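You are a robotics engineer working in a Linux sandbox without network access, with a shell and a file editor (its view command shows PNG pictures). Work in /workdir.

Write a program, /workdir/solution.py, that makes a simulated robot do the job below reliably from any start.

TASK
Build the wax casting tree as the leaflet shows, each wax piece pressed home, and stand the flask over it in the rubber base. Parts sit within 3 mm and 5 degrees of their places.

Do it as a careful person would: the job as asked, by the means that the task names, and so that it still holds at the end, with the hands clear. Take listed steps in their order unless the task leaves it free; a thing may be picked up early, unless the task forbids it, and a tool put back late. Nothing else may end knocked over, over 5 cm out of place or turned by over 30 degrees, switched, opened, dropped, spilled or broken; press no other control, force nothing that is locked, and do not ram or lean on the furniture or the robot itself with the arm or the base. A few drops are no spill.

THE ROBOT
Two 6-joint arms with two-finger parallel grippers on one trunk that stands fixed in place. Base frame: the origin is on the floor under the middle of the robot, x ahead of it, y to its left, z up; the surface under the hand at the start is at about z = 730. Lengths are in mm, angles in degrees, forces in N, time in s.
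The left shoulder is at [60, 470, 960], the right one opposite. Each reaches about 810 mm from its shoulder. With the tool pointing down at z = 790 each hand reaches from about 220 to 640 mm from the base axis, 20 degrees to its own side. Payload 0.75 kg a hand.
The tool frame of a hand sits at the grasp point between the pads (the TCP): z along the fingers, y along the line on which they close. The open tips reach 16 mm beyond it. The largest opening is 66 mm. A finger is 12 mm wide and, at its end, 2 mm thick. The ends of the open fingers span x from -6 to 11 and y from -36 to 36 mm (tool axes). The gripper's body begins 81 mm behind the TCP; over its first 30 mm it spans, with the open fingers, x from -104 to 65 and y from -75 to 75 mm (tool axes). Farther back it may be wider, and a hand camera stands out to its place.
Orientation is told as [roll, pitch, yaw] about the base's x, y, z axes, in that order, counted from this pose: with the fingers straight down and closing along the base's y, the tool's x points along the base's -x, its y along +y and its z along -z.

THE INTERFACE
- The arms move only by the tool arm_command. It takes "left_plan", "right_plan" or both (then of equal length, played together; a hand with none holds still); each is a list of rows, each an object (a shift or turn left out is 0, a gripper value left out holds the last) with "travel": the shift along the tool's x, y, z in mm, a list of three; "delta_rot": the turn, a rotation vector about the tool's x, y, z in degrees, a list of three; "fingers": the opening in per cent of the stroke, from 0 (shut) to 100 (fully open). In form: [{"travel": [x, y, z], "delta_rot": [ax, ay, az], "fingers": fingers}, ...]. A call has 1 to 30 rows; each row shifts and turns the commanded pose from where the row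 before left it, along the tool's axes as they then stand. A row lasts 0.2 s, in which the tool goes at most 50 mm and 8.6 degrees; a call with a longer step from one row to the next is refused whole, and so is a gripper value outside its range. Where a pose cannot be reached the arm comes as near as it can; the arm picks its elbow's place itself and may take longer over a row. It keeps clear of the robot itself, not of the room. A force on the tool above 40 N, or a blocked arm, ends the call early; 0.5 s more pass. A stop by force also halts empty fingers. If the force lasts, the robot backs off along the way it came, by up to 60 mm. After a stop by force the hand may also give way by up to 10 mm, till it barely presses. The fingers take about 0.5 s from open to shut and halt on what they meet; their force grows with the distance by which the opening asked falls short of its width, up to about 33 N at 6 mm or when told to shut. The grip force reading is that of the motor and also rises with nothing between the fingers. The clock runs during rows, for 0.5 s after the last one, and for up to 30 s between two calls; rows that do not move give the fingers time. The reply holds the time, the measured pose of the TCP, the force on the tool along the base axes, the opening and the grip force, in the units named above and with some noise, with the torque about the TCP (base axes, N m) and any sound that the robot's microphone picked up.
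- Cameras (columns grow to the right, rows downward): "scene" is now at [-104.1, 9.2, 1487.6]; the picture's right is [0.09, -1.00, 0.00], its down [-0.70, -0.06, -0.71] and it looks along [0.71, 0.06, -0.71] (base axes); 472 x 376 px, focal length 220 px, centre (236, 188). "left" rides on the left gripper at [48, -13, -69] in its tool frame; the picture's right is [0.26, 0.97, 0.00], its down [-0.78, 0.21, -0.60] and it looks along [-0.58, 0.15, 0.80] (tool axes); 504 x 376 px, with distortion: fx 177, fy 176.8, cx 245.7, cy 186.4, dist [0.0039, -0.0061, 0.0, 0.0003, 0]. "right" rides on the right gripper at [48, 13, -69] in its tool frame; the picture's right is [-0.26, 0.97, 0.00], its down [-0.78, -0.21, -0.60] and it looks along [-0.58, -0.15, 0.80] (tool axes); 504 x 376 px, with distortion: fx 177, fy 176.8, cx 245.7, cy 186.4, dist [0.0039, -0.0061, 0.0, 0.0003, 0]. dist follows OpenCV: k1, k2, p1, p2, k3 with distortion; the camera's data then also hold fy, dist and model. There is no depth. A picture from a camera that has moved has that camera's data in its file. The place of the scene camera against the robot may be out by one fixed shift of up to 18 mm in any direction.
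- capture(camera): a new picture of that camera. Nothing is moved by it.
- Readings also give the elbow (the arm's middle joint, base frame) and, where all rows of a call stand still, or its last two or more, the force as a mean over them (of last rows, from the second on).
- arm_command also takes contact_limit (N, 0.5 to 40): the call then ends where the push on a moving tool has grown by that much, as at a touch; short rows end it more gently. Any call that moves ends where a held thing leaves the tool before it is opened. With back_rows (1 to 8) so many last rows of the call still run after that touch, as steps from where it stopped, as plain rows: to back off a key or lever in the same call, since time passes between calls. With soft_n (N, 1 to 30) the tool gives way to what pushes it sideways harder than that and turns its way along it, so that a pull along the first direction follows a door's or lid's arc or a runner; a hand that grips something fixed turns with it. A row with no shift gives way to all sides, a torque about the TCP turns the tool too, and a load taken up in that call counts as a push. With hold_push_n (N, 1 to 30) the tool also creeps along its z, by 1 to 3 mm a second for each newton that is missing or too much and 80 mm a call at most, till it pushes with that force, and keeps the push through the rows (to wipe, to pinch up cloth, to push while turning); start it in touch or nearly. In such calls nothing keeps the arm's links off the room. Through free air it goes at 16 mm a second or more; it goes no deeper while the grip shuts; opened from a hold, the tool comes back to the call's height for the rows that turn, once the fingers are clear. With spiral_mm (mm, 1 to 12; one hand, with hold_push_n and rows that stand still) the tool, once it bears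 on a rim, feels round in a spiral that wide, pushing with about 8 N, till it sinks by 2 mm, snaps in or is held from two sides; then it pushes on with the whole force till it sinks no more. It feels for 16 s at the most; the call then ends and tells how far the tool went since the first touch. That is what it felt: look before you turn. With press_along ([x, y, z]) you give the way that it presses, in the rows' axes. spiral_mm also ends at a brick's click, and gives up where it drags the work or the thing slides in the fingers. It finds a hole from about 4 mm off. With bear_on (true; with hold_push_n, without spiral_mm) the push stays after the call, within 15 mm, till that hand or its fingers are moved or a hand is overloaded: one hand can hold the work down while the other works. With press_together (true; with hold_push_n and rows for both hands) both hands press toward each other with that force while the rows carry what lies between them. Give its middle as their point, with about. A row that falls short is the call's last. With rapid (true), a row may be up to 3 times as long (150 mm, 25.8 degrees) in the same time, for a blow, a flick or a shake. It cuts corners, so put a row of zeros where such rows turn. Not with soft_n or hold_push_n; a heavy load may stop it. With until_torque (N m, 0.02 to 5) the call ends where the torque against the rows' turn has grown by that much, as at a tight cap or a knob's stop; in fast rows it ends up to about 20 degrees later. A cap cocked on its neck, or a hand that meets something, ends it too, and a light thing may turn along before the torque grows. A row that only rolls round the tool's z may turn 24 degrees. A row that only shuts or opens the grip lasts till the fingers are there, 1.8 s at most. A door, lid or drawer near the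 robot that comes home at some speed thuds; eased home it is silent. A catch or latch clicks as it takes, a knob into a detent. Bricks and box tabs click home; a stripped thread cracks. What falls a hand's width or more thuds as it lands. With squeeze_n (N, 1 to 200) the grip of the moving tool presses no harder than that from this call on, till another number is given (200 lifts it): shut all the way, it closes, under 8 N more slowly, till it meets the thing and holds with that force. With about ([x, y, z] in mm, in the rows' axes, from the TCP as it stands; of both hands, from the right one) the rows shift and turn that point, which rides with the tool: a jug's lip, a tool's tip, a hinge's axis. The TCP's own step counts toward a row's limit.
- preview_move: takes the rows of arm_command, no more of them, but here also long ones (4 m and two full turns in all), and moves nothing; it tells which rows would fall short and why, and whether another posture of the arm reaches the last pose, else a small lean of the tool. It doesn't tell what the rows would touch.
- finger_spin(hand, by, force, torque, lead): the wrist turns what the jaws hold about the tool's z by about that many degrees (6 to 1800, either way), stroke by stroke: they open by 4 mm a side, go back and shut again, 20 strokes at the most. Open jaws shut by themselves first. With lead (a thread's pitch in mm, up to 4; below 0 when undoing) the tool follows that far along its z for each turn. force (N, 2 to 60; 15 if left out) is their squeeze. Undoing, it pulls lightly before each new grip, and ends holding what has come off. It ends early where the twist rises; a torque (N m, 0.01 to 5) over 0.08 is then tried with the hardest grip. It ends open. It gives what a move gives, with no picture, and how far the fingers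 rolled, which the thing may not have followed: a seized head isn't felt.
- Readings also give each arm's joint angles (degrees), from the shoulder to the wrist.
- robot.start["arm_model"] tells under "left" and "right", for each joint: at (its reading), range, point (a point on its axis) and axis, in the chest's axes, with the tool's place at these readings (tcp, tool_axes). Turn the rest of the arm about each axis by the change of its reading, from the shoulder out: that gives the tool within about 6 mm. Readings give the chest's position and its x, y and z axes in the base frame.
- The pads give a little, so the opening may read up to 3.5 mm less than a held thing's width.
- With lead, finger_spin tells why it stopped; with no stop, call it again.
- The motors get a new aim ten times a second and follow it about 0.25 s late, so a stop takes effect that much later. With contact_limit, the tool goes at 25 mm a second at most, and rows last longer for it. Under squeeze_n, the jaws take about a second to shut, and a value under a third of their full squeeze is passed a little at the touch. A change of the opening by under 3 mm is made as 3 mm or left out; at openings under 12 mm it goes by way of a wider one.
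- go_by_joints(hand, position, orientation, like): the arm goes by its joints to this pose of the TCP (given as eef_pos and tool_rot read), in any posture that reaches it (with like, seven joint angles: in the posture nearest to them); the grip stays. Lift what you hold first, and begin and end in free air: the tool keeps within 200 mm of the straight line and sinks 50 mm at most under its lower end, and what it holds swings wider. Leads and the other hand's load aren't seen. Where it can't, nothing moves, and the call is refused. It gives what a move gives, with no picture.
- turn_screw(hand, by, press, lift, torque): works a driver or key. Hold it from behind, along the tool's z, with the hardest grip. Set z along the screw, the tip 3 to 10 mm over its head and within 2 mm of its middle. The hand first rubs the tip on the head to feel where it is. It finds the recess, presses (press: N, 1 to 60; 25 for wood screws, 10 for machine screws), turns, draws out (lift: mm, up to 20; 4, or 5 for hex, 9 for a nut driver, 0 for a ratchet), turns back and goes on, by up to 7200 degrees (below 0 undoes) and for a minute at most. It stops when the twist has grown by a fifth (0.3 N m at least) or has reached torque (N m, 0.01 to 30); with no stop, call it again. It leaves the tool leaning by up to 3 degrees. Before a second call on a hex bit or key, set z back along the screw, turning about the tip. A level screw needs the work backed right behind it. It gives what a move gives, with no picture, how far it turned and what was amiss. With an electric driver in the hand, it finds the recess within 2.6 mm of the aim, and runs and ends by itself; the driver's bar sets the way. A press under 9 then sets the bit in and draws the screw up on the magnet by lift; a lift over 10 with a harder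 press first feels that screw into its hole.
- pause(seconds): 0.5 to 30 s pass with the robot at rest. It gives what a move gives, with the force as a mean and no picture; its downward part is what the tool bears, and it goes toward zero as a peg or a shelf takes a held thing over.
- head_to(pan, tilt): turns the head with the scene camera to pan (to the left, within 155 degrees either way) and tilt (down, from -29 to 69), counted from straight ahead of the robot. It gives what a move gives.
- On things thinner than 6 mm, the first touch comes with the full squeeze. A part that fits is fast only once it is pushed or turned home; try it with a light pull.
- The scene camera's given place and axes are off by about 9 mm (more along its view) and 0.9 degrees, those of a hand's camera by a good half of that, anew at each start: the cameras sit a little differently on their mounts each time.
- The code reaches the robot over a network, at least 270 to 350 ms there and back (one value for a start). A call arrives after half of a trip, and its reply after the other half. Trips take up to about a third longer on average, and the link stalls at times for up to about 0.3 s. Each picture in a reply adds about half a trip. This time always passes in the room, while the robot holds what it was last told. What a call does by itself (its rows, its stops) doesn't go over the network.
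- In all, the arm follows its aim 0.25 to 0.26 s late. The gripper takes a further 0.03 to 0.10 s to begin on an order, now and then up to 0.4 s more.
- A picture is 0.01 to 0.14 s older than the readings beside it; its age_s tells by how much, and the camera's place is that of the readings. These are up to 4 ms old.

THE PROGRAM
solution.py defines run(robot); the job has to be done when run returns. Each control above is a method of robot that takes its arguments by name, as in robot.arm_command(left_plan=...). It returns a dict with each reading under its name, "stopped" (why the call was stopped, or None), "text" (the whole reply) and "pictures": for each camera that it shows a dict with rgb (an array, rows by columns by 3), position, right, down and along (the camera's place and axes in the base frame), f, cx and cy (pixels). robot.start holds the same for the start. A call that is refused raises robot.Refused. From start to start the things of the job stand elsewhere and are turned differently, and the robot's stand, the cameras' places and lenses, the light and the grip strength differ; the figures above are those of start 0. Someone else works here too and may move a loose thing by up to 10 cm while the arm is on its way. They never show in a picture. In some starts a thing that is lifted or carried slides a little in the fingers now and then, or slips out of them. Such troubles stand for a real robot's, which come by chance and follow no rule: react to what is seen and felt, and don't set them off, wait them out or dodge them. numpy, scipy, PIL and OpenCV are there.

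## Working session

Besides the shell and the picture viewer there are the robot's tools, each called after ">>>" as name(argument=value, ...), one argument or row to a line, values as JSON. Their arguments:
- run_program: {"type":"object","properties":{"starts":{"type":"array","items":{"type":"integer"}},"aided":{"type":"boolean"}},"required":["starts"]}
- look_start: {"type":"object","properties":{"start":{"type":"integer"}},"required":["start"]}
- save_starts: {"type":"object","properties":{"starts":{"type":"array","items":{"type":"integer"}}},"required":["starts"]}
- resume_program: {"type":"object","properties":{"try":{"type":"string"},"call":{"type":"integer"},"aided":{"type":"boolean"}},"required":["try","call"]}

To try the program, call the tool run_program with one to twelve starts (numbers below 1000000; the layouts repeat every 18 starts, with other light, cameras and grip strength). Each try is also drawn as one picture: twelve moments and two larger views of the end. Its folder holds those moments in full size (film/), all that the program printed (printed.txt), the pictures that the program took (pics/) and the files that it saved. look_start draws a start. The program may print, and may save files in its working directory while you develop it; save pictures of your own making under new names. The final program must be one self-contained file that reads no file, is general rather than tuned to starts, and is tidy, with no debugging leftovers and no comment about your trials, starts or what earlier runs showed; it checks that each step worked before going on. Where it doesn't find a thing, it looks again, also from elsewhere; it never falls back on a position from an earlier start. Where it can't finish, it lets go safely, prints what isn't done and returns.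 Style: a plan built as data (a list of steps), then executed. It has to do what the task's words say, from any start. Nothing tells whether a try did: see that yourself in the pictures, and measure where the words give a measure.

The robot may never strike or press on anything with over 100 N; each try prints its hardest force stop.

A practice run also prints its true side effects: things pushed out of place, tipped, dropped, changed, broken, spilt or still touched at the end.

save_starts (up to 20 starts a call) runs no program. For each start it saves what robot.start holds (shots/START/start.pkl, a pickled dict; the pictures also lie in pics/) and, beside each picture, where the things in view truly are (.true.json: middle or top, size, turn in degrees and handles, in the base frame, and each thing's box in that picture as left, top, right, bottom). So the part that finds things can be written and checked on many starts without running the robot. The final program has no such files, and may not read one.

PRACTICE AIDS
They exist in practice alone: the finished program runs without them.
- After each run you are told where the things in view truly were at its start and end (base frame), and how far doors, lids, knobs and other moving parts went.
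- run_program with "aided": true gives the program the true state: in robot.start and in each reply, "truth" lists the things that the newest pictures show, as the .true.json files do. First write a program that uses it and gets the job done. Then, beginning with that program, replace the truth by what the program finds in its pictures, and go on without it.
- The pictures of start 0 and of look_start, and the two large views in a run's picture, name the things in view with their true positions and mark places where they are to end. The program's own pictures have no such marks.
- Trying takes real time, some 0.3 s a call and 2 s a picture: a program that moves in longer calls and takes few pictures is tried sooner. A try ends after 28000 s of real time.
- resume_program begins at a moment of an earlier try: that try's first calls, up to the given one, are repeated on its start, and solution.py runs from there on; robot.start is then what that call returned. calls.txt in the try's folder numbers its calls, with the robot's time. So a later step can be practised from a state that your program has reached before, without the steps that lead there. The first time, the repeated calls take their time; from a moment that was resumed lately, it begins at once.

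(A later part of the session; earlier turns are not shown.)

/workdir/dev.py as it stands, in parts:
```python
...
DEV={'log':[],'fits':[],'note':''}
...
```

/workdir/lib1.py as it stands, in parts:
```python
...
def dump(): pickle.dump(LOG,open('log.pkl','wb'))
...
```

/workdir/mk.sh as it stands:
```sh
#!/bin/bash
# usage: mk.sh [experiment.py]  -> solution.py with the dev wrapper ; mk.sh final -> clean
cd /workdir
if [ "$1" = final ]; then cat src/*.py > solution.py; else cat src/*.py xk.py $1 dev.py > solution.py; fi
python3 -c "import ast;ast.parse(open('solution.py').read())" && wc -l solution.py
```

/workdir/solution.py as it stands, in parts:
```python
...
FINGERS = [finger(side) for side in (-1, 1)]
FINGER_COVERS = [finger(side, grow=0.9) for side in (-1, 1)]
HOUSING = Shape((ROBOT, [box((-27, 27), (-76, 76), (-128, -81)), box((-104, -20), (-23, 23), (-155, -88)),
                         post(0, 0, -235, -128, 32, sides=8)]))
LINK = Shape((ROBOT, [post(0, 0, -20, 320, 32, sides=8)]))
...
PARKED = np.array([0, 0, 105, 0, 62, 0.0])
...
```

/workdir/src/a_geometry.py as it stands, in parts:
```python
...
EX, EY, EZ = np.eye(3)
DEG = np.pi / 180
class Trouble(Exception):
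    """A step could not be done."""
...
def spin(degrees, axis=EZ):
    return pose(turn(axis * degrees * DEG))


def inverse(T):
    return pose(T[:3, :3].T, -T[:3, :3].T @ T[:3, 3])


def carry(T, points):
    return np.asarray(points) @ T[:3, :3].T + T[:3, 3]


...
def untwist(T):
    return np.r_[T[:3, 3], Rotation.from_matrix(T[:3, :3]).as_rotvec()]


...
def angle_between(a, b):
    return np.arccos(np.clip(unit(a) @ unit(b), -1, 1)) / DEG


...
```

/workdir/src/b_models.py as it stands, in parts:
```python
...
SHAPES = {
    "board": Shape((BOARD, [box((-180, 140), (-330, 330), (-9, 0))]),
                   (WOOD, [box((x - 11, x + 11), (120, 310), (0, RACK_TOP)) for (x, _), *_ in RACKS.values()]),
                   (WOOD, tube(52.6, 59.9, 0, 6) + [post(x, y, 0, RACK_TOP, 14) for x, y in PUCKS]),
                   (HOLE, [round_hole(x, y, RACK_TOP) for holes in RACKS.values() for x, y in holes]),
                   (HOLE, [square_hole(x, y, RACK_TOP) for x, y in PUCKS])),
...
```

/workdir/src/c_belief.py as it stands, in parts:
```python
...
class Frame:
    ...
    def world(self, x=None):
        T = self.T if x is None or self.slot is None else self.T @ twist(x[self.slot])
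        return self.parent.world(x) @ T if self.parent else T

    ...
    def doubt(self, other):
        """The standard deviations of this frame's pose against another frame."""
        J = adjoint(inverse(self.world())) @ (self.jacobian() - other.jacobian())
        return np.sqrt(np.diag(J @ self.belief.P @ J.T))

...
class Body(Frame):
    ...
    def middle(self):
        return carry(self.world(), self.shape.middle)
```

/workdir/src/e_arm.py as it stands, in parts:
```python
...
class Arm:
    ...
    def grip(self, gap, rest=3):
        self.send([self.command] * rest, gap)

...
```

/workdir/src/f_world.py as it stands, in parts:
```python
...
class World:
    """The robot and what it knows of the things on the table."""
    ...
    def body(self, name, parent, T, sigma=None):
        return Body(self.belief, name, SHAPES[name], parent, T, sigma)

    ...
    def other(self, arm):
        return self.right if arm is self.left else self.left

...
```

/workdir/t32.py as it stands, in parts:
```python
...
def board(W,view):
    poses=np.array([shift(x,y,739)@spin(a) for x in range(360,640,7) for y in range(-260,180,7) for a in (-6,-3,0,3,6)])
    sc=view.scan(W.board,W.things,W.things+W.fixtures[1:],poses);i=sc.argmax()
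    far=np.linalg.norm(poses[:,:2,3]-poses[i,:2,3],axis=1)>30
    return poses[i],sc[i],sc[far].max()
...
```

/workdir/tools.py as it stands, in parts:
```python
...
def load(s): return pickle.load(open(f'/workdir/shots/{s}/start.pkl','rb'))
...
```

```bash
cd /workdir && cat src/i_grasp.py src/j_handle.py src/k_job.py
```

```text
# ------------------------------------------------------------------------------------ planning

HOVER = 25.0


class Grip:
    """A way to hold a thing. Its frame lies between the pads, with y along the closing line and z up.

    A flat piece may be taken askew, as it turns in its rack to suit the fingers.
    """

    def __init__(self, frame, tilt, width, opening, cost, askew=0, bite=5):
        self.frame, self.width, self.opening, self.cost, self.askew = frame, width, opening, cost, askew
        self.hold = frame @ lean(0, tilt) @ shift(-3, 0, bite - 16)
        self.take = spin(askew) @ self.hold


def flat_grips(height, width):
    return [Grip(spin(side) @ shift(z=height), tilt, width, 22 + abs(askew) / 4, abs(tilt - 42) / 5 + abs(askew) / 4, askew)
            for side, tilt, askew in box((-90, 90), range(22, 63, 5), (0, -9, 9, -17, 17, -25, 25))]


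def trunk_grips(height, width):
    return [Grip(spin(side) @ shift(z=height), tilt, width, 30, abs(tilt - 35) / 5)
            for side, tilt in box(range(0, 360, 15), range(5, 70, 10))]


def wall_grips(radius, top, width, bite, tilts):
    return [Grip(spin(angle) @ shift(radius, 0, top - bite * np.cos(tilt * DEG)) @ spin(side), tilt, width, width + 16,
                 abs(tilt - 25) / 5, bite=bite) for angle, side, tilt in box(range(0, 360, 15), (-90, 90), tilts)]


GRIPS = {"ring": flat_grips(31, 6.7), "leaf": flat_grips(30, 3.8), "fan": flat_grips(32, 3.8),
         "red": trunk_grips(39, 12.2), "green": trunk_grips(47, 11),
         "flask": wall_grips(FLASK_RADIUS - 0.75, FLASK_HEIGHT - 2, 1.5, 14, range(10, 65, 10)),
         "base": wall_grips(48.5, 21, 7, 4, range(20, 65, 10))}


class Seat:
    """A place for a thing: its pose there, the turns that look alike, and how it goes in."""

    def __init__(self, parent, T, turns, depth=PEG, rise=PEG + HOVER, snaps=True):
        self.parent, self.T, self.turns = parent, T, turns
        self.depth, self.rise, self.snaps, self.thing = depth, rise, snaps, None

    def world(self):
        return self.parent.world() @ self.T


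class Move:
    def __init__(self, arm, body, grip, seat, turn_):
        self.arm, self.body, self.grip, self.seat, self.turn = arm, body, grip, seat, turn_


def strain(q):
    """How awkward postures are: stretched out, with a straight wrist or near a joint's stop."""
    over = [(q[..., 1] - 52) / 4, (30 - q[..., 4]) / 6, (np.abs(q[..., 3]) - 110) / 15, (np.abs(q[..., 5]) - 130) / 15,
            (q[..., 4] - 105) / 6, (40 - q[..., 2]) / 8]
    return np.nan_to_num((np.maximum(over, 0) ** 2).sum(0), nan=np.inf)


def reach_cost(arm, poses, rises):
    """The strain of tool poses and of the places straight above them."""
    costs = [strain(arm.angles_for(shift(z=rise) @ poses.reshape(-1, 4, 4))) for rise in rises]
    return np.max(costs, axis=0).reshape(poses.shape[:-2])


def headroom(world, arm, body, gap, T, rises):
    """The least clearance of the hand on its way down to a tool pose."""
    room = Room(world, arm, gap, spare=[body], alone=True)
    return min(room.at(q, 8) for q in arm.angles_for(np.array([shift(z=rise) @ T for rise in rises])))


def pick_headroom(world, arm, body, grip):
    T = body.world() @ grip.take
    points, radii = arm.balls(arm.angles_for(T[None])[0], grip.opening, np.zeros((0, 3)))
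    own = body.shape.clearance(carry(inverse(body.world()), points), radii, 8)
    return min(headroom(world, arm, body, grip.opening, T, (0, 12, HOVER)), 2 * own)


def place_headroom(world, arm, body, grip, T):
    return headroom(world, arm, body, grip.width + 9, T, (0, 12, HOVER))


def crowding(clearance):
    return np.inf if clearance < 2 else 40 / clearance - 5


def cheapest(costs, extra):
    """The index with the least sum of a known cost and an extra one that is dear to work out."""
    best, tried = (np.inf, None), 0
    for i in np.argsort(costs, axis=None):
        index = np.unravel_index(i, costs.shape)
        if costs[index] >= best[0] or tried > (60 if best[1] else 600):
            break
        best, tried = min(best, (costs[index] + extra(*index), index), key=lambda pair: pair[0]), tried + 1
    return best


def plan_move(world, arm, body, seat):
    """The best way for an arm to take a thing to a seat, with its cost."""
    grips = GRIPS[body.name]
    if body.name in RACKS and angle_between(body.world()[:3, 2], EZ) > 30:
        grips = [grip for grip in grips if not grip.askew]
    takes = body.world() @ np.array([grip.take for grip in grips])
    places = seat.world() @ np.array([spin(angle) for angle in seat.turns]) @ np.array([[grip.hold] for grip in grips])
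    lift = seat.rise if body is world.flask else HOVER
    costs = reach_cost(arm, takes, (0, lift)) / 2 + [grip.cost for grip in grips]
    costs = costs[:, None] + reach_cost(arm, places, (0, seat.rise))
    picking = functools.cache(lambda i: crowding(pick_headroom(world, arm, body, grips[i])))
    cost, index = cheapest(costs, lambda i, j: picking(i) if picking(i) == np.inf else
                           picking(i) + crowding(place_headroom(world, arm, body, grips[i], places[i, j])))
    return cost, index and Move(arm, body, grips[index[0]], seat, seat.turns[index[1]])


def plan_relay(world, body, seat):
    """The best first move of a flat piece to a free hole in a rack, from which it can go on to its seat."""
    best, home = (np.inf, None), body.T
    taken = [carry(inverse(world.board.world()), thing.position)[:2] for thing in world.things if thing is not body]
    for x, y in itertools.chain(*RACKS.values()):
        if np.linalg.norm(np.array(taken) - (x, y), axis=1).min() > 25:
            for yaw in (0, -20, 20):
                stand = Seat(world.board, shift(x, y, RACK_TOP - PEG) @ spin(yaw), (0, 180), snaps=False)
                body.T = stand.T
                onward = plan_move(world, world.builder, body, seat)[0]
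                body.T = home
                for arm in world.arms if onward < best[0] else ():
                    cost, move = plan_move(world, arm, body, stand)
                    best = min(best, (cost + onward, move), key=lambda pair: pair[0])
    return best


def plan_step(world, name, seats):
    """The next move towards filling one of the seats with a thing of the given kind."""
    bodies = [body for body in world.stock[name] if not body.seat]
    seats, arms = [seat for seat in seats if not seat.thing], world.arms
    if name in RACKS:
        arms, side = [world.builder], np.sign(world.builder.kinematics.shoulder[1])
        bodies.sort(key=lambda body: -side * body.position[1])
        seats.sort(key=lambda seat: side * seat.T[1, 3])
    for body in bodies:
        options = [plan_move(world, arm, body, seats[0]) for arm in arms]
        if name in RACKS and options[0][0] > 25:
            cost, move = plan_relay(world, body, seats[0])
            options.append((cost + 15, move))
        cost, move = min(options, key=lambda pair: pair[0])
        if move:
            return move
    raise Trouble(f"no way to take the {name} to its place")


def plan_stance(world):
    """Which arm sets the flat pieces, and how far the base is turned to bring their cups within its reach."""
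    red = shift(z=BOSS_TOP - PEG)
    green = red @ shift(z=RED_TOP - PEG)
    seats = np.array([red @ shift(x, y, RED_CUP_TOP - PEG) for x, y in RED_CUPS]
                     + [green @ shift(x, y, GREEN_CUP_TOP - PEG) for x, y in GREEN_CUPS])
    holds = np.array([grip.hold for grip in GRIPS["ring"] if not grip.askew])
    takes = np.array([grip.take for grip in GRIPS["ring"]])
    pieces = np.array([piece.world() for name in RACKS for piece in world.stock[name]])
    options = []
    for arm in world.arms:
        relays = (reach_cost(arm, pieces[:, None] @ takes, [0]).min(1) > 15).sum()
        for angle in (0, -20, 20, -28, 28, -36, 36):
            worst = reach_cost(arm, world.board.world() @ spin(angle) @ seats[:, None] @ holds, [0]).min(1).max()
            options.append((worst + 3 * relays + (4 + abs(angle) / 20) * bool(angle), arm, angle))
    return min(options, key=lambda option: option[0])[1:]


# ------------------------------------------------------------------------------------ handling

SLIDING = spread((1.5, 0.2, 1.5), (0.6, 3, 0.6))


def settle(arm, goal, point, tolerance):
    """Nudges a point of the hand to where it would be with the tool at the goal."""
    for _ in range(5):
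        now = carry(arm.tool.world(), point)
        error = carry(goal, point) - now
        if np.linalg.norm(error) < tolerance:
            return
        arm.nudge(now, error, np.ones(3))


def confirm(world, arm, body):
    """Makes sure that a thing stands where it is believed to be, or nearly."""
    view = arm.view()
    if not world.fit(view, arm, [body]) and body.samples:
        body.loosen(spread((3, 3, 1), (4, 4, 8)), shift(*body.shape.middle))
        if not world.fit(view, arm, [body]):
            raise Lost(body)


def reach_for(world, arm, body, grip):
    """Brings the open fingers down round a thing, checking on the way that it is still there."""
    goal = lambda rise: shift(z=rise) @ body.world() @ grip.take
    far = arm.angles_for(np.array([goal(rise) for rise in (70, 55, 40, HOVER)]))
    room = Room(world, arm, grip.opening, alone=True)
    travel(world, arm, next((q for q in far if room.at(q) > 10), arm.exact(goal(HOVER))), grip.opening)
    if Room(world, arm, grip.opening, spare=[body]).at(arm.exact(goal(0))) < 1:
        park(world, world.other(arm))
    for rise, step in ((18, 10), (0, 4)):
        confirm(world, arm, body)
        arm.slide(goal(rise), step)
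    confirm(world, arm, body)
    settle(arm, goal(0), carry(inverse(grip.hold), grip.frame[:3, 3]), 1.0)


def shut_on(arm, body, grip):
    arm.grip(0, rest=5)
    if abs(arm.gap - grip.width) > 1.5 + 0.1 * grip.width:
        withdraw(arm, grip.opening)
        raise Lost(body)


def withdraw(arm, gap, rise=HOVER + 10):
    arm.slacken()
    arm.grip(gap, rest=4)
    arm.slide(shift(z=rise) @ arm.tool.world(), 6)


def pick(world, move):
    arm, body, grip = move.arm, move.body, move.grip
    reach_for(world, arm, body, grip)
    shut_on(arm, body, grip)
    body.T = body.T @ spin(grip.askew)
    body.attach(arm.tool)
    arm.held, body.grip = body, grip
    flat = body.name in RACKS
    body.loosen(spread((0.7, 2, 0.5), (3, 2, 6 if flat else 2)), grip.frame)
    body.pin(inverse(grip.hold), spread((50, 0.25, 50), (1, 50, 1 if flat else 50)), grip.frame)
    arm.slide(shift(z=HOVER) @ arm.tool.world(), 4)
    check_hold(arm)
    study(world, arm, [arm])


def study(world, arm, eyes, slack=1.0):
    """Finds anew how the thing sits in the fingers."""
    body = arm.held
    views = [(eye, eye.view()) for eye in eyes]
    for scale in (slack, 2, 4):
        body.loosen(scale * SLIDING, body.grip.frame)
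        if [eye for eye, view in views if world.fit(view, eye, [body])]:
            return
    if world.flask is not body:
        raise Lost(body)


def post_observer(world, arm, seat):
    """Takes the free hand's camera to where it sees best what the working hand's camera cannot."""
    mouth = carry(seat.world(), seat.depth * EZ)
    size = arm.held.shape.radius

    def doubt(eyes):
        rays = np.stack(np.broadcast_arrays(eyes - mouth, arm.camera.position - mouth), 1)
        square = (rays ** 2).sum(-1)[..., None, None]
        sureness = ((np.eye(3) - rays[..., None] * rays[..., None, :] / square) / square).sum(1)
        return np.sqrt(np.diagonal(np.linalg.inv(sureness), axis1=1, axis2=2) @ [1, 1, 0.5]) / 200

    points = mouth + np.outer([2, 8, 18], EZ)
    ignored = [arm.held] + (world.things if arm.held is world.flask else [])
    return watch(world, world.other(arm), points, (50 + 1.5 * size, 330), doubt, ignored=ignored)


def lower(world, arm, seat, offset):
    """Feels the held thing down to the mouth of its seat; tells whether it got there in line."""
    for _ in range(14):
        error = carry(seat.world(), [*offset, seat.depth]) - arm.held.position
        height, aside = -error[2], np.hypot(*error[:2])
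        if height < 0.2:
            return aside < 2
        error[2] = np.clip(-1 - height, -2.5, 0) if aside < 0.7 + 0.2 * height else np.clip(2 - height, -2, 1)
        arm.nudge(arm.held.position, error, np.array([1, 1, 0.7]))
        check_hold(arm)
        if height > 2:
            arm.trim()
    return height < 1.5


def push_home(world, arm, seat):
    """Presses ever harder as long as the thing goes in; tells whether it is home."""
    body, force, world.sounds = arm.held, 3, []
    left = lambda: carry(inverse(seat.world()), body.position)[2]
    for _ in range(14):
        before = left()
        arm.press(body.position, force, np.clip(before, 0.5, 2))
        check_hold(arm)
        if any("snap" in sound for sound in world.sounds):
            return True
        if before - left() < 0.7:
            if not seat.snaps and left() < 2:
                return True
            force += 3 if left() > seat.depth - 4 else 4
            if force > (9 if left() > seat.depth - 3.5 else 25):
                break
    return False


def insert(world, move):
    """Takes the held thing to its seat and presses it home."""
    arm, body, seat = move.arm, move.body, move.seat
    goal = lambda rise: seat.world() @ shift(z=rise) @ spin(move.turn) @ inverse(body.T)
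    travel(world, arm, arm.exact(goal(seat.rise)))
    study(world, arm, [arm])
    eyes = [world.other(arm), arm] if post_observer(world, arm, seat) else [arm]
    study(world, arm, eyes, 0.5)
    for attempt in range(8):
        arm.slide(goal(seat.depth + 6), 3, relax=False)
        study(world, arm, eyes, 0.3)
        offset = world.rng.normal(0, 0.2 * attempt, 2)
        if lower(world, arm, seat, offset) and push_home(world, arm, seat):
            return
        arm.slacken()
        study(world, arm, eyes, 0.7)
        depth = carry(inverse(seat.world()), body.position)[2]
        arm.slide(shift(z=seat.depth + 12 - depth) @ arm.tool.world(), 4)
        study(world, arm, eyes, 0.7)
    raise Trouble(f"the {body.name} does not go in")


def release(world, move):
    """Lets go of a thing in its seat and enters it there."""
    arm, body, seat = move.arm, move.body, move.seat
    body.attach(seat.parent)
    arm.held = None
    withdraw(arm, arm.gap + 10)
    turn_ = 0 if len(seat.turns) == 4 else heading(inverse(seat.T) @ body.T)
    body.reset(seat.parent, seat.T @ spin(turn_), spread(0.2, (0.6, 0.6, 2)))
    if seat.parent is not world.board:
        seat.thing, body.seat = body, seat
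    confirm(world, arm, body)


def turn_base(world, angle):
    """Turns the base in its ring, by its rim, until it stands at an angle to the board."""
    base, arm, grips = world.base, world.builder, GRIPS["base"]
    for _ in range(4):
        change = angle - heading(base.T)
        if abs(change) < (6 if angle else 2):
            return
        arcs = base.world() @ np.array([[spin(share * change) @ grip.hold for share in (0, 0.5, 1)] for grip in grips])
        costs = reach_cost(arm, arcs, (0, HOVER)).max(1) + [grip.cost for grip in grips]

        def tightness(i):
            clearance = [pick_headroom(world, arm, base, grips[i])]
            home, base.T = base.T, base.T @ spin(change)
            clearance.append(pick_headroom(world, arm, base, grips[i]))
            base.T = home
            return crowding(min(clearance))

        index = cheapest(costs, tightness)[1]
        if not index:
            break
        grip = grips[index[0]]
        reach_for(world, arm, base, grip)
        shut_on(arm, base, grip)
        start, centre = arm.tool.world(), base.world()
        arm.follow([arm.exact(centre @ spin(part) @ inverse(centre) @ start) for part in np.linspace(0, change, 16)[1:]])
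        base.T = base.T @ spin(heading(arm.tool.world() @ inverse(start)))
        base.loosen(spread((0.5, 0.5, 0), (0, 0, 3)))
        world.board.loosen(spread((1, 1, 0), (0, 0, 0.3)))
        withdraw(arm, grip.opening)
        confirm(world, arm, base)
    raise Trouble("the base does not turn")


# ----------------------------------------------------------------------------------------- job

def recover(world, body):
    """Finds a thing again that was moved or has slipped from the fingers."""
    for arm in world.arms:
        if arm.held is body:
            body.attach(world.board)
            arm.held = None
            world.things.remove(body)
    find(world, body)


def fill(world, name, seats):
    """Fills each of the seats with a thing of the given kind."""
    move, setbacks = None, 0
    while not all(seat.thing for seat in seats):
        try:
            if not (move and move.arm.held):
                for body in (world.flask, world.green, world.red):
                    if body.misses >= 2 and not body.seat:
                        recover(world, body)
                move = plan_step(world, name, seats)
                pick(world, move)
            insert(world, move)
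            release(world, move)
        except Trouble as trouble:
            setbacks += 1
            print(f"Trying again: {trouble}.")
            if setbacks > 5:
                raise
            if isinstance(trouble, Lost) and not trouble.body.seat:
                recover(world, trouble.body)


def take_stance(world):
    world.builder, angle = plan_stance(world)
    turn_base(world, angle)


def clear_hands(world):
    for arm in world.arms:
        park(world, arm)


def make_plan(world):
    """The leaflet's steps, as (what, action, arguments)."""
    square, flat, any_way = (0, 90, 180, 270), (0, 180), range(0, 360, 15)
    trunk = lambda parent, top: [Seat(parent, shift(z=top - PEG), square)]
    cups = lambda parent, places, top: [Seat(parent, shift(x, y, top - PEG), flat) for x, y in places]
    rim = [Seat(world.base, shift(z=BASE_FLOOR), any_way, depth=10, rise=145, snaps=False)]
    return [
        ("find the board", find_board, ()),
        ("find the tiers and the flask", find_loose_things, ()),
        ("press the red tier into the base", fill, ("red", trunk(world.base, BOSS_TOP))),
        ("bring the cups within reach", take_stance, ()),
        ("press the rings into the red cups", fill, ("ring", cups(world.red, RED_CUPS, RED_CUP_TOP))),
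        ("press the green tier into the red one", fill, ("green", trunk(world.red, RED_TOP))),
        ("press the leaves into the green cups", fill, ("leaf", cups(world.green, GREEN_CUPS, GREEN_CUP_TOP))),
        ("press the fan into the top", fill, ("fan", cups(world.green, [(0, 0)], GREEN_TOP))),
        ("leave the base square to the board", turn_base, (0,)),
        ("stand the flask in the base", fill, ("flask", rim)),
        ("take the hands clear", clear_hands, ()),
    ]


def run(robot):
    world = World(robot)
    plan = make_plan(world)
    for number, (what, action, arguments) in enumerate(plan):
        try:
            action(world, *arguments)
        except Trouble as trouble:
            print(f"Giving up: {trouble}. Not done: " + "; ".join(step[0] for step in plan[number:]) + ".")
            return
        print(f"Done: {what}.")
```

```bash
cd /workdir && cat t40.py fake.py dev.py xk.py
```

```text
from fake import *
import fake,env
LAY={0:((470,70),(-103,-5,-173),(96,-51,56),(18,-157)),1:((420,-80),(-130,-103,120,28),(-51,-270,89),(42,-158)),3:((420,-80),(-70,-114,-6),(-80,-340,102,54),(74,-167)),4:((520,-180),(46,-295,86),(50,-144,179),(-174,9)),5:((470,70),(-80,-260,90,38),(-172,-56,86),(11,-299)),6:((570,20),(31,-131,17),(-128,48,78),(39,-280)),7:((570,-30),(-174,-216,-170),(-162,15,-52),(-3,-260)),8:((470,-30),(-156,-174,-125),(-173,-10,145),(9,-221)),9:((470,-80),(-161,-273,-53),(-156,-28,178),(-5,-239)),10:((470,20),(-202,-150,38,38),(-109,14,130),(30,-285)),11:((520,-130),(-46,-290,52),(61,-235,-1),(-158,19)),12:((470,-30),(-137,29,-168),(-19,-321,-56),(-6,-177)),13:((420,20),(-120,-277,146,28),(40,-308,161),(31,-133)),14:((420,-30),(-121,-203,-68),(-116,-11,33),(69,-280)),15:((470,-130),(-29,-240,153),(107,-80,137),(-133,-20)),16:((470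,-80),(102,37,-169),(-136,-284,-116),(-11,-285)),17:((470,20),(-127,-351,-129,38),(-85,-199,-81),(13,-303))}
G=env.__dict__
def fit(s,wanted,scene,rng,needed=()):
    for b in wanted: b.support,b.samples=.8,100
    return True
View.fit=fit
def trial(n,verbose=True):
    r=Fake(n);W=World(r);b,red,green,fl=LAY[n];W.board.T=shift(*b,739)
    for body,p in((W.red,red),(W.green,green),(W.flask,(*fl,0))):
        T=spin(p[2])@spin(p[3] if len(p)>3 else 0,unit(np.array([1,1.,0])) if body is W.red else EX);body.T=shift(p[0],p[1],-carry(T,body.shape.corners)[:,2].min()-(9 if p[0]<-190 or p[1]<-335 else 0))@T
    W.things=[W.board,W.base]+[x for v in W.stock.values() for x in v];W.fixtures+=[W.body(k,W.board,np.eye(4)) for k in('table','leaflet')]
    cur={};log=[]
    def wrap_(name,f):
        o=G[name];G[name]=lambda *a,**k:f(o,*a,**k);return o
    def shut(o,arm,body,grip): r.width=lambda h:grip.width;return o(arm,body,grip)
    def ins(o,world,m):
        cur['m']=m;g=m.grip;q=m.arm.exact(m.seat.world()@spin(m.turn)@g.hold)
        log.append('%s%s t%d%s s%.0f b%.0f%s'%(m.arm.name[0].upper(),m.body.name,angle_between(-g.hold[:3,2],EZ)+.5,' k%d'%g.askew if g.askew else '',q[1],q[4],' RELAY' if m.seat.parent is W.board else ''));return o(world,m)
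    def obs(o,world,arm,seat):
        ok=o(world,arm,seat);log[-1]+=' o%.0f'%np.linalg.norm(world.other(arm).camera.position-seat.world()[:3,3]) if ok else ' NOOBS';return ok
    old={k:wrap_(k,f) for k,f in(('shut_on',shut),('insert',ins),('post_observer',obs))}
    def after(h):
        m=cur.get('m')
        if m and m.arm.held and m.arm.name==h:
            T=r.K[h].forward(r.q[h])@m.body.T;p=carry(inverse(m.seat.world()),T[:3,3])
            if p[2]<1 and np.hypot(*p[:2])<4: return 'snap'
    r.after=after;t0=time.time();clear_hands(W)
    try:
        for what,act,args in make_plan(W)[2:]:
            act(W,*args)
            if act is G['take_stance']: log.append('TURN %.0f'%heading(W.base.T))
    except Trouble as e:
        log.append('FAIL '+what+': '+str(e))
    G.update(old);print(n,'cpu %.0f sim %.0f calls %d pics %d'%(time.time()-t0,r.t,r.calls,r.pics),'; '.join(log),flush=True)
if __name__=='__main__':
    for n in sys.argv[1:]: trial(int(n))
# offline stand-in for the robot: kinematics + friction bands only, no pictures
from env import *
from tools import load
class Fake:
    class Refused(Exception): pass
    def __init__(s,n):
        s.start=S=load(n);s.K={h:Kinematics(S['arm_model'][h],np.array(S['chest position'])) for h in('left','right')}
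        s.C={h:toolpose(S,h) for h in s.K};s.q={h:s.K[h].polish(np.array(S[h+'_joint angles'])[JOINTS],s.C[h]) for h in s.K};s.c={h:s.q[h].copy() for h in s.K}
        s.gap={h:66. for h in s.K};s.t=0;s.calls=s.pics=0;s.W=None;s.width=lambda h:0;s.after=lambda h:None
        s.mount={h:inverse(s.C[h])@picture_pose(S['pictures'][h]) for h in s.K};s.worst=(99,)
    def reply(s):
        r={'stopped':None,'text':'','time_s':s.t}
        for h,K in s.K.items():
            T,P,A=K.chain(s.q[h]);r[h+'_eef_pos']=T[:3,3];r[h+'_tool_rot']=Rotation.from_matrix(T[:3,:3]@TOOL_DOWN.T).as_euler('xyz',degrees=True)
            a=np.zeros(7);a[JOINTS]=s.q[h];r[h+'_joint angles']=a;r[h+'_finger_gap']=s.gap[h];r[h+'_grasp_force']=0
            w=np.linalg.solve(np.c_[np.cross(A,P[4]-P)/1000,A],-FRICTION_SHOWN*STIFFNESS*(s.c[h]-s.q[h]));r[h+'_force']=w[:3];r[h+'_torque']=w[3:]
        return r
    def arm_command(s,left_plan=None,right_plan=None,**k):
        h='left' if left_plan else 'right';rows=left_plan or right_plan;assert len(rows)<=30;K=s.K[h]
        for row in rows:
            tv,dr=np.array(row.get('travel',[0]*3)),np.array(row.get('delta_rot',[0]*3));assert np.linalg.norm(tv)<=50 and np.linalg.norm(dr)<=8.6
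            s.C[h]=s.C[h]@twist(np.r_[tv,dr*DEG]);s.c[h]=K.polish(s.c[h],s.C[h],4);s.q[h]=np.clip(s.q[h],s.c[h]-BAND[1],s.c[h]-BAND[0])
            if 'fingers' in row: s.gap[h]=max(row['fingers']*.66,s.width(h) if row['fingers']<5 else 0)
        dt=len(rows)*.2+.9;s.t+=dt;s.calls+=1;s.q[h]=s.c[h]+(s.q[h]-s.c[h])*np.exp(-1.5/CREEP)
        r=s.reply();r['heard']=s.after(h);return r
    def pause(s,seconds): s.t+=seconds;return s.reply()
    def head_to(s,**k): return s.reply()
    def capture(s,camera):
        s.pics+=1;s.t+=1;p=dict(s.start['pictures'][camera])
        if camera!='scene':
            T=s.K[camera].forward(s.q[camera])@s.mount[camera];p.update(position=T[:3,3],right=T[:3,0],down=T[:3,1],along=T[:3,2])
        return {'pictures':{camera:p}}

# ---- development wrapper (never part of the final program)
import pickle as _pk, traceback as _tb, time as _tm
np.set_printoptions(suppress=True,precision=2,linewidth=160)
DEV={'log':[],'fits':[],'note':''}
class _Tap:
    def __init__(s,r): s._r=r;s.start=r.start;s.Refused=r.Refused;DEV['log'].append(('start',{},r.start))
    def __getattr__(s,n):
        def f(**k):
            o=getattr(s._r,n)(**k);DEV['log'].append((n,k,o));DEV['last']=o
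            if o.get('truth'): DEV['truth']=o['truth']
            if n=='arm_command':
                ex=[l for l in o['text'].split('\n') if l and not l.startswith(('left_','right_','time','chest','head','right joints allow','left joints allow','stops so'))]
                if ex or o['stopped']: print('  ! call',len(DEV['log'])-1,o['stopped'],ex)
            return o
        return f
_fit=View.fit
def _fit2(s,wanted,scene,rng,needed=()):
    t=_tm.process_time();ok=_fit(s,wanted,scene,rng,needed);t=_tm.process_time()-t
    pts=[]
    for o in s.outlines(wanted,scene):
        P,m,_=s.linearize(o,inverse(s.camera.world())@o.body.world());e,w=s.edges(P,m,o.contrast,1.5);pts.append((o.body.name,P.astype(np.float32),(w*(np.abs(e)<1)).astype(np.float16)))
    call=max([i for i,l in enumerate(DEV['log']) if any(p['rgb'] is s.rgb for p in l[2].get('pictures',{}).values())],default=-1)
    DEV['fits'].append(dict(call=call,rgb=s.rgb,ok=ok,pts=pts,note=DEV['note'],t=t,sur=getattr(s,'surprise',0),cam=s.camera.world(),sup=[(b.name,round(float(b.support),2),int(b.samples)) for b in wanted if b.samples],poses=[(b.name,b.world()) for b in scene]))
    return ok
View.fit=_fit2
_run=run
def run(robot):
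    try: _run(_Tap(robot))
    except Exception: print(_tb.format_exc()[-1500:])
    _pk.dump(DEV,open('dev.pkl','wb'))
# shared experiment helpers (development only)
import os
def tr(name,near=None):
    c=[t for t in DEV['truth'] if name in t['name']]
    if near is not None: c=sorted(c,key=lambda t:np.linalg.norm(np.array(t['centre'])-near))
    return c[0] if c else None
def setup(robot,base,red,green,flask):
    W=World(robot);W.lay_out(shift(*base,739),spread((2,2,1),(.1,.1,.5)))
    W.red,W.green=[W.add(n,W.board,shift(p[0],p[1],0)@spin(p[2]),spread((2,2,.1),(.3,.3,3))) for n,p in(('red',red),('green',green))]
    W.fixtures.append(W.body('flask',W.board,shift(*flask,0)))
    for a in W.arms:
        View(robot.start['pictures'][a.name],a.camera).fit(a.fingers,a.fingers,W.rng)
    return W
def err(arm,T): 
    E=arm.tool.world();return np.r_[E[:3,3]-T[:3,3],Rotation.from_matrix(E[:3,:3]@T[:3,:3].T).as_rotvec()/DEG]
def goline(arm,T,step=4,**k): return arm.follow(arm.line(arm.tool.world(),T,step),**k)
def state(arm): return 'F%s gap %.1f grip %.1f'%(arm.force.round(0),arm.gap,arm.reply[arm.name+'_grasp_force'])
def look(W,a,note=''):
    DEV['note']=note;W.look(a);return DEV['fits'][-1]
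def rel(a,b,off=np.eye(4)):
    x=untwist(inverse(b.world()@off)@a.world());x[3:]/=DEG;return x
def closeups(W,obs,thing,dirs,dist=65,at=None,need=6):
    "observer poses that put the thing at `dist` from the camera, seen from given (azimuth, elevation)"
    room=Room(W,obs,obs.gap);c=thing.middle if at is None else at;out=[]
    for az,el in dirs:
        best=None
        for d in (dist,dist+15,dist+30,dist+50,dist+80):
            eye=c+d*np.array([np.cos(az*DEG)*np.cos(el*DEG),np.sin(az*DEG)*np.cos(el*DEG),np.sin(el*DEG)])
            Ts=np.array([lean(a,t,r) for a in range(-180,180,15) for t in range(0,100,10) for r in(0,)])
            Ts[:,:3,3]=eye-Ts[:,:3,:3]@obs.camera.T[:3,3];Q=obs.angles_for(Ts)
            v=np.einsum('nji,j->ni',(Ts@obs.camera.T)[:,:3,:3],c-eye);u=v[:,:2]/v[:,2:]
            ok=(v[:,2]>0)&(abs(u[:,0])<1.0)&(u[:,1]>-.65)&(u[:,1]<-.1)&~np.isnan(Q[:,0])
            for i in sorted(np.flatnonzero(ok),key=lambda i:np.hypot(*u[i])):
                if room.at(Q[i])>need: best=Q[i];break
            if best is not None: break
        if best is not None: out.append((az,el,d,best))
    return out
import pickle
def _named():
    g=globals();d={'class:'+k:v for k,v in g.items() if isinstance(v,type) and v.__module__==World.__module__}
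    d.update({'shape:'+k:v for k,v in SHAPES.items()});d.update({'f%d'%i:v for i,v in enumerate(FINGERS+FINGER_COVERS+[HOUSING,LINK])});return d
def stash(W,name):
    ids={id(v):k for k,v in _named().items()};ids[id(W.robot)]='robot'
    class P(pickle.Pickler):
        def persistent_id(s,o): return ids.get(id(o))
    with open('/workdir/st/%s.pkl'%name,'wb') as f: P(f).dump(W)
    print('stash',name,'at call',len(DEV['log'])-1+DEV.get('base',0))
def unstash(robot,name):
    d={**_named(),'robot':robot}
    class U(pickle.Unpickler):
        def persistent_load(s,k): return d[k]
    return U(open('/workdir/st/%s.pkl'%name,'rb')).load()
def spiral(arm,mm=3,push=15,rows=3):
    down=arm.tool.world()[:3,:3].T@-EZ
    arm.reply=arm.robot.arm_command(**{arm.name+'_plan':[{}]*rows},hold_push_n=push,spiral_mm=mm,press_along=down.tolist());arm.read(arm.reply);arm.command=arm.q.copy()
def observer(W,obs,point,want,dist=(130,150,175,200)):
    room=Room(W,obs,obs.gap);C=[]
    for az in range(-180,180,15):
        for el in(20,30,40):
            for d in dist:
                s=np.array([np.cos(az*DEG)*np.cos(el*DEG),np.sin(az*DEG)*np.cos(el*DEG),np.sin(el*DEG)])
                for t in(10,25,40):
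                    for da in(-25,0,25):
                        T=lean(az+180+da,t);T[:3,3]=point+d*s-T[:3,:3]@obs.camera.T[:3,3];C.append((abs(wrap(az-want))+d*.5+el*.3+abs(da)*.2,T))
    C.sort(key=lambda c:c[0]);Q=obs.angles_for(np.array([c[1] for c in C]))
    for q,c in zip(Q,C):
        if room.at(q)>12: return q
def both(W,arm,note=''):
    o=W.other(arm);V=[(o,o.view()),(arm,arm.view())];DEV['note']=note
    for a,v in V: v.fit(W.things,W.scene(a),W.rng)
def enter(W,arm,p,parent,hole,offset=(0,0),steps=25):
    out=[];stuck=0
    for i in range(steps):
        e=carry(parent.world()@hole,[*offset,PEG])-p.position;off=np.hypot(*e[:2]);h=-e[2]
        out.append((*(-e[:2]+carry(parent.world()@hole,[*offset,0])[:2]-carry(parent.world()@hole,[0,0,0])[:2]),h,arm.force[2]))
        if h<-2.5: break
        stuck=stuck+1 if h<.6 and len(out)>1 and out[-2][2]-h<.15 and arm.force[2]>4.5 else 0
        if stuck>=2: break
        e[2]=np.clip((-4 if off<.45 or (h<.3 and off<.9) else 1.5)-h,-1.2 if h<3 else -3,2)
        arm.nudge(p.position,e,np.array([1,1,.5]))
        if i%4==1: both(W,arm,'enter')
    return np.array(out)
def trace(o): return ' '.join('(%.1f %.1f|%.1f|%.0f)'%tuple(x) for x in o)
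```

```bash
cd /workdir && cp xk.py xk_old.py && cat > xk.py <<'EOF'
# shared experiment helpers (development only)
import os, pickle, types
def log(*a):
    with open('trace.txt','a') as f: print('[%d %.0fs]'%(ncall(),DEV.get('last',{}).get('time_s',0)),*a,file=f)
def ncall(): return len(DEV['log'])-1+DEV.get('base',0)
def rel(a,T):
    x=untwist(inverse(T)@a.world());x[3:]/=DEG;return x.round(1)
def _named():
    g=globals();d={'class:'+k:v for k,v in g.items() if isinstance(v,(type,types.FunctionType)) and v.__module__==World.__module__}
    d.update({'shape:'+k:v for k,v in SHAPES.items()});d.update({'f%d'%i:v for i,v in enumerate(FINGERS+FINGER_COVERS+[HOUSING,LINK])});d['PARKED']=PARKED;return d
def stash(W):
    ids={id(v):k for k,v in _named().items()};ids[id(W.robot)]='robot'
    class P(pickle.Pickler):
        def persistent_id(s,o): return ids.get(id(o))
    with open('st_%d.pkl'%ncall(),'wb') as f: P(f).dump((W,DEV['plan'],DEV['step']))
    log('STASH')
def unstash(robot,path):
    d={**_named(),'robot':robot}
    class U(pickle.Unpickler):
        def persistent_load(s,k): return d[k]
    return U(open(path,'rb')).load()
def hook(name,f,owner=None):
    if owner: o=getattr(owner,name);setattr(owner,name,lambda *a,**k:f(o,*a,**k))
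    else: o=globals()[name];globals()[name]=lambda *a,**k:f(o,*a,**k)
EOF
cat > xt.py <<'EOF'
# tracing (development only)
RESUME=None
def _plan(o,W):
    p=o(W);DEV['plan']=p;DEV['W']=W
    return [(w,(lambda W,*a,i=i,f=f:_step(i,f,W,*a)),a) for i,(w,f,a) in enumerate(p)]
def _step(i,f,W,*a):
    DEV['step']=i;log('=== step',i,DEV['plan'][i][0],'cpu %.0f'%_tm.process_time())
    if 0<i<4 or i>7: stash(W)
    return f(W,*a)
hook('make_plan',_plan)
def _pick(o,W,m):
    g=m.grip;log('PICK',m.arm.name,m.body.name,'at',carry(inverse(W.board.world()),m.body.position).round(1),'tilt %.0f askew %d'%(angle_between(-g.hold[:3,2],EZ),g.askew),'to',m.seat.T[:3,3],'relay' if m.seat.parent is W.board else '','cpu %.0f'%_tm.process_time())
    DEV['m']=m;o(W,m);log(' held: gap %.1f slip'%m.arm.gap,_slip(m.arm))
def _slip(arm):
    b=arm.held;x=untwist(inverse(inverse(b.grip.hold)@b.grip.frame)@b.T@b.grip.frame);x[3:]/=DEG;return x.round(1)
hook('pick',_pick)
def _shut(o,arm,body,grip):
    x=untwist(inverse(body.world()@grip.take)@arm.tool.world());x[3:]/=DEG
    try: o(arm,body,grip)
    finally: log(' shut: off',x.round(1),'gap %.1f'%arm.gap,'F',arm.force.round(0))
hook('shut_on',_shut)
def _at(arm):
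    m=DEV['m'];return rel(m.body,m.seat.world()@spin(m.turn))
def _study(o,W,arm,eyes,*a):
    DEV['note']='study';n=len(DEV['fits'])
    try: o(W,arm,eyes,*a)
    finally:
        b=DEV['m'].body;log('  study',[(f['call']+DEV.get('base',0),int(f['ok']),round(f['sur'])) for f in DEV['fits'][n:]],'sup %.2f/%d'%(b.support,b.samples),'at',_at(arm),'sd',b.doubt(DEV['m'].seat.parent)[:3].round(2),'slip',_slip(arm) if arm.held else '')
hook('study',_study)
def _obs(o,W,arm,seat):
    ok=o(W,arm,seat);log('  observer',ok,carry(inverse(seat.world()),W.other(arm).camera.position).round(0),'own',carry(inverse(seat.world()),arm.camera.position).round(0));return ok
hook('post_observer',_obs)
def _tr(arm):
    if arm.held: DEV.setdefault('tr',[]).append('(%.1f %.1f|%.1f|%.0f)'%(*_at(arm)[:3],arm.force[2]))
def _flush(): t=' '.join(DEV.get('tr',[]));DEV['tr']=[];return t
def _nudge(o,arm,*a): o(arm,*a);_tr(arm)
hook('nudge',_nudge,Arm)
def _press(o,arm,p,f,adv): o(arm,p,f,adv);DEV.setdefault('tr',[]).append('%d:'%f);_tr(arm)
hook('press',_press,Arm)
def _lower(o,W,arm,seat,*a):
    _tr(arm);r=None
    try: r=o(W,arm,seat,*a);return r
    finally: log('  lower',r,_flush())
hook('lower',_lower)
def _push(o,W,arm,seat,*a):
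    r=None
    try: r=o(W,arm,seat,*a);return r
    finally: log('  push',r,_flush(),W.sounds)
hook('push_home',_push)
def _release(o,W,m):
    try: o(W,m)
    finally: log(' released',m.body.name,'at',rel(m.body,m.seat.world()),'sup %.2f/%d'%(m.body.support,m.body.samples),'base',rel(W.base,W.board.world()))
    stash(W)
hook('release',_release)
def _inspect(o,W,b,place):
    DEV['note']='inspect';r=o(W,b,place);log(' inspect',b.name,np.round(place),r,rel(b,W.board.world()),'world',b.middle.round(1),'sup %.2f/%d'%(b.support,b.samples));return r
hook('inspect',_inspect)
def _confirm(o,W,arm,b):
    DEV['note']='confirm';T=b.world()
    try: o(W,arm,b)
    finally: log('  confirm',b.name,'sup %.2f/%d'%(b.support,b.samples),'moved',rel(b,T),'sur %.0f'%DEV['fits'][-1]['sur'])
hook('confirm',_confirm)
def _init(o,s,*a): o(s,*a);log('  TROUBLE',a[0] if a else '')
Trouble.__init__=lambda s,*a:_init(Exception.__init__,s,*a)
_job=run
def run(robot):
    if not RESUME: return _job(robot)
    DEV['base']=int(RESUME.split('_')[-1][:-4]);W,DEV['plan'],first=unstash(robot,RESUME);DEV['W']=W
    for i,(w,f,a) in list(enumerate(DEV['plan']))[first:]:
        _step(i,f,W,*a)
EOF
./mk.sh xt.py; cat env.py show.py tools.py
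```

```text
1905 solution.py
import glob,pickle,sys,time
exec(''.join(open(f).read() for f in sorted(glob.glob('/workdir/src/*.py'))))
from tools import up,save,grid,plot,rot,rd
np.set_printoptions(suppress=True,precision=2,linewidth=160)
def dev(run): return pickle.load(open(glob.glob(f'/workdir/runs/{run}*/dev.pkl')[0],'rb'))
def toolpose(r,h): return pose(Rotation.from_euler('xyz',r[h+'_tool_rot'],degrees=True).as_matrix()@TOOL_DOWN,r[h+'_eef_pos'])
def series(D,h):
    S=D['log'][0][2];K=Kinematics(S['arm_model'][h],np.array(S['chest position']));C=toolpose(S,h);out=[]
    for i,(n,k,r) in enumerate(D['log']):
        if n!='arm_command' or h+'_plan' not in k: continue
        for row in k[h+'_plan']: C=C@twist(np.r_[row['travel'],np.radians(row['delta_rot'])])
        raw=np.array(r[h+'_joint angles'])[JOINTS];q=K.polish(raw,toolpose(r,h));c=K.polish(K.solve(C)[0],C)
        T,P,A=K.chain(q);tau=np.cross(A,T[:3,3]-P)@r[h+'_force']/1000+A@r[h+'_torque']
        if r['stopped']: C=toolpose(r,h)
        out.append(dict(i=i,t=r['time_s'],raw=raw,q=q,c=c,tau=tau,F=np.array(r[h+'_force']),p=T[:3,3]))
    return {k:np.array([o[k] for o in out]) for k in out[0]}
def series2(D,h):
    S=D['log'][0][2];K=Kinematics(S['arm_model'][h],np.array(S['chest position']));C=toolpose(S,h);out=[]
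    for i,(n,k,r) in enumerate(D['log']):
        if h+'_eef_pos' not in r: continue
        for row in k.get(h+'_plan',[]): C=C@twist(np.r_[np.round(row.get('travel',[0]*3),1),np.radians(row.get('delta_rot',[0]*3))])
        raw=np.array(r[h+'_joint angles'])[JOINTS];q=K.polish(raw,toolpose(r,h));c=K.polish(K.solve(C)[0],C)
        T,P,A=K.chain(q);F=np.array(r.get(h+'_mean force',r[h+'_force']));M=np.array(r[h+'_torque']);Jv=np.cross(A,P[4]-P)/1000
        if r.get('stopped'): C=toolpose(r,h)
        out.append(dict(i=i,t=r['time_s'],raw=raw,q=q,c=c,tau=Jv@F+A@M,F=F,M=M,p=T[:3,3],Jv=Jv,A=A))
    return {k:np.array([o[k] for o in out]) for k in out[0]}
_x=open('/workdir/xk.py').read();exec(_x[_x.index('def _named'):_x.index('def spiral')])
class Rb: pass
SURV={1:2444,3:2019,4:2149,10:1827,17:2026}
def survey(s): return unstash(Rb(),'survey_%d'%SURV[s])
from env import *
def overlay(f,k=1,box=None,names=None,flip=True,gamma=.8):
    im=(255*(f['rgb']/255)**gamma).astype(np.uint8);im=cv2.resize(im,None,fx=k,fy=k,interpolation=cv2.INTER_CUBIC)
    for n,P,w in f['pts']:
        if names is not None and n not in names: continue
        for p,x in zip(P,w): cv2.circle(im,tuple(np.round(((p+.5)*k-.5)*8).astype(int).tolist()),4 if k<2 else 6,(0,255,255) if x>.4 else (255,0,255),-1,cv2.LINE_AA,3)
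    if box is not None:
        im=np.pad(im,((600,600),(600,600),(0,0)));b=(np.array(box)*k+600).astype(int);im=im[b[1]:b[3],b[0]:b[2]]
    im=rot(im) if flip and f['rgb'].shape[1]>480 else np.ascontiguousarray(im)
    cv2.putText(im,'%s %s %s'%(f['call'],f['note'],'' if f['ok'] else 'FAIL'),(4,14),0,.45,(255,255,255))
    return im
def around(f,name,k=3,r=60,**kw):
    P=[p for n,p,w in f['pts'] if n==name];c=max(P,key=len).mean(0) if P else np.array([246,215])
    return overlay(f,k,np.r_[c-r,c+r].round(),**kw)
def summary(f): return '%s %s ok=%d t=%.2f sur=%.0f '%(f['call'],f['note'],f['ok'],f['t'],f['sur'])+' '.join('%s:%.2f/%d'%s for s in f['sup'])
import pickle, json, numpy as np, cv2
from PIL import Image
def load(s): return pickle.load(open(f'/workdir/shots/{s}/start.pkl','rb'))
def truth(s):
    return json.load(open(f'/workdir/shots/{s}/pics/000_scene.true.json'))['things']
def up(im,k,box=None):
    if box: im=im[box[1]:box[3],box[0]:box[2]]
    return cv2.resize(im,None,fx=k,fy=k,interpolation=cv2.INTER_CUBIC)
def save(name,im): Image.fromarray(im).save('/workdir/v/'+name+'.png')
def rot(im): return np.ascontiguousarray(im[::-1,::-1])
def rd(p): return np.array(Image.open(p).convert('RGB'))
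def grid(ims,n):
    h=max(i.shape[0] for i in ims); w=max(i.shape[1] for i in ims)
    ims=[np.pad(i,((0,h-i.shape[0]),(0,w-i.shape[1]),(0,0))) for i in ims]
    while len(ims)%n: ims.append(np.zeros_like(ims[0]))
    return np.vstack([np.hstack(ims[i:i+n]) for i in range(0,len(ims),n)])
def plot(series,w=500,h=260,title='',line=True):
    im=np.full((h,w,3),255,np.uint8)
    X=np.concatenate([s[0] for s in series]);Y=np.concatenate([s[1] for s in series])
    x0,x1,y0,y1=X.min(),X.max()+1e-9,Y.min(),Y.max()+1e-9
    f=lambda x,y:(int(45+(x-x0)/(x1-x0)*(w-55)),int(h-20-(y-y0)/(y1-y0)*(h-40)))
    for y in np.linspace(y0,y1,5):
        cv2.line(im,f(x0,y),f(x1,y),(225,225,225));cv2.putText(im,'%.2f'%y,(0,f(x0,y)[1]),0,.38,(0,0,0))
    for x in np.linspace(x0,x1,5): cv2.putText(im,'%.1f'%x,(f(x,y0)[0]-15,h-5),0,.38,(0,0,0))
    for s,c in zip(series,[(220,0,0),(0,0,220),(0,150,0),(200,0,200),(0,160,160),(160,120,0)]*5):
        P=[f(x,y) for x,y in zip(*s)]
        for p in P: cv2.circle(im,p,2,c,-1)
        if line:
            for a,b in zip(P,P[1:]): cv2.line(im,a,b,c)
    cv2.putText(im,title,(50,12),0,.45,(0,0,0))
    return im
```

>>> run_program(
  starts=[12],
  aided=true,
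)

```text
start 12: the program crashed; ended at 921 s after 368 calls; force stops 0; side effects: wax ring3 is still touched; picture: runs/023_start12/film.png
truly, at the start (base frame, mm): steel casting flask middle [464.0, -207.0, 809.0], turned 14.0 degrees; red wax tier middle [333.0, -1.0, 762.0], turned -168.0 degrees; green wax tier middle [451.0, -351.0, 766.0], turned -56.0 degrees; beeswax ring middle [360.0, 260.0, 762.0], turned -90.0 degrees; beeswax ring middle [360.0, 210.0, 762.0], turned -90.0 degrees; beeswax ring middle [360.0, 160.0, 762.0], turned -90.0 degrees; beeswax ring middle [360.0, 110.0, 762.0], turned -90.0 degrees; beeswax leaf middle [450.0, 260.0, 765.0], turned -90.0 degrees; beeswax leaf middle [450.0, 210.0, 765.0], turned -90.0 degrees; beeswax leaf middle [450.0, 160.0, 765.0], turned -90.0 degrees; beeswax leaf middle [450.0, 110.0, 765.0], turned -90.0 degrees; rubber sprue base middle [470.0, -30.0, 750.0], turned -90.0 degrees; casting kit board middle [450.0, -30.0, 741.0], turned -90.0 degrees; striped cloth middle [465.0, 463.0, 757.0], its own corners [[564.0, 511.0, 748.0], [596.0, 466.0, 744.0], [375.0, 345.0, 730.0], [369.0, 514.0, 730.0]], 29% lying open
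truly, at the end (base frame, mm): steel casting flask middle [465.0, -208.0, 809.0], turned 14.0 degrees; red wax tier middle [470.0, -30.0, 789.0], turned -166.0 degrees; beeswax ring middle [477.0, -58.0, 803.0], turned -76.0 degrees; beeswax ring middle [497.0, -25.0, 805.0], turned -77.0 degrees; beeswax ring middle [444.0, -38.0, 805.0], turned -78.0 degrees; beeswax ring middle [464.0, -5.0, 807.0], turned -77.0 degrees; beeswax leaf middle [451.0, 109.0, 765.0], turned -90.0 degrees; beeswax fan middle [541.0, 159.0, 764.0], turned -90.0 degrees; rubber sprue base middle [469.0, -29.0, 765.0], turned -76.0 degrees; casting kit board middle [451.0, -31.0, 741.0], turned -90.0 degrees; casting tree leaflet middle [728.0, -30.0, 863.0], turned -90.0 degrees
Done: find the board.
Done: find the tiers and the flask.
  ! call 54 None ['heard: snap']
Done: press the red tier into the base.
Done: bring the cups within reach.
  ! call 85 None ['heard: snap']
  ! call 114 None ['heard: snap']
  ! call 165 None ['heard: snap']
  ! call 197 None ['heard: snap']
Trying again: the ring does not go in.
Trying again: no free way for the right arm.
Trying again: no free way for the right arm.
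Trying again: no free way for the right arm.
Trying again: no free way for the right arm.
Trying again: no free way for the right arm.
Giving up: no free way for the right arm. Not done: press the rings into the red cups; press the green tier into the red one; press the leaves into the green cups; press the fan into the top; leave the base square to the board; stand the flask in the base; take the hands clear.
Traceback (most recent call last):
  File "solution.py", line 1905, in run
    _pk.dump(DEV,open('dev.pkl','wb'))
    ~~~~~~~~^^^^^^^^^^^^^^^^^^^^^^^^^^
_pickle.PicklingError: Can't pickle <function find_board at 0x7f3c39506660>: import of module '<run_path>' failed
```

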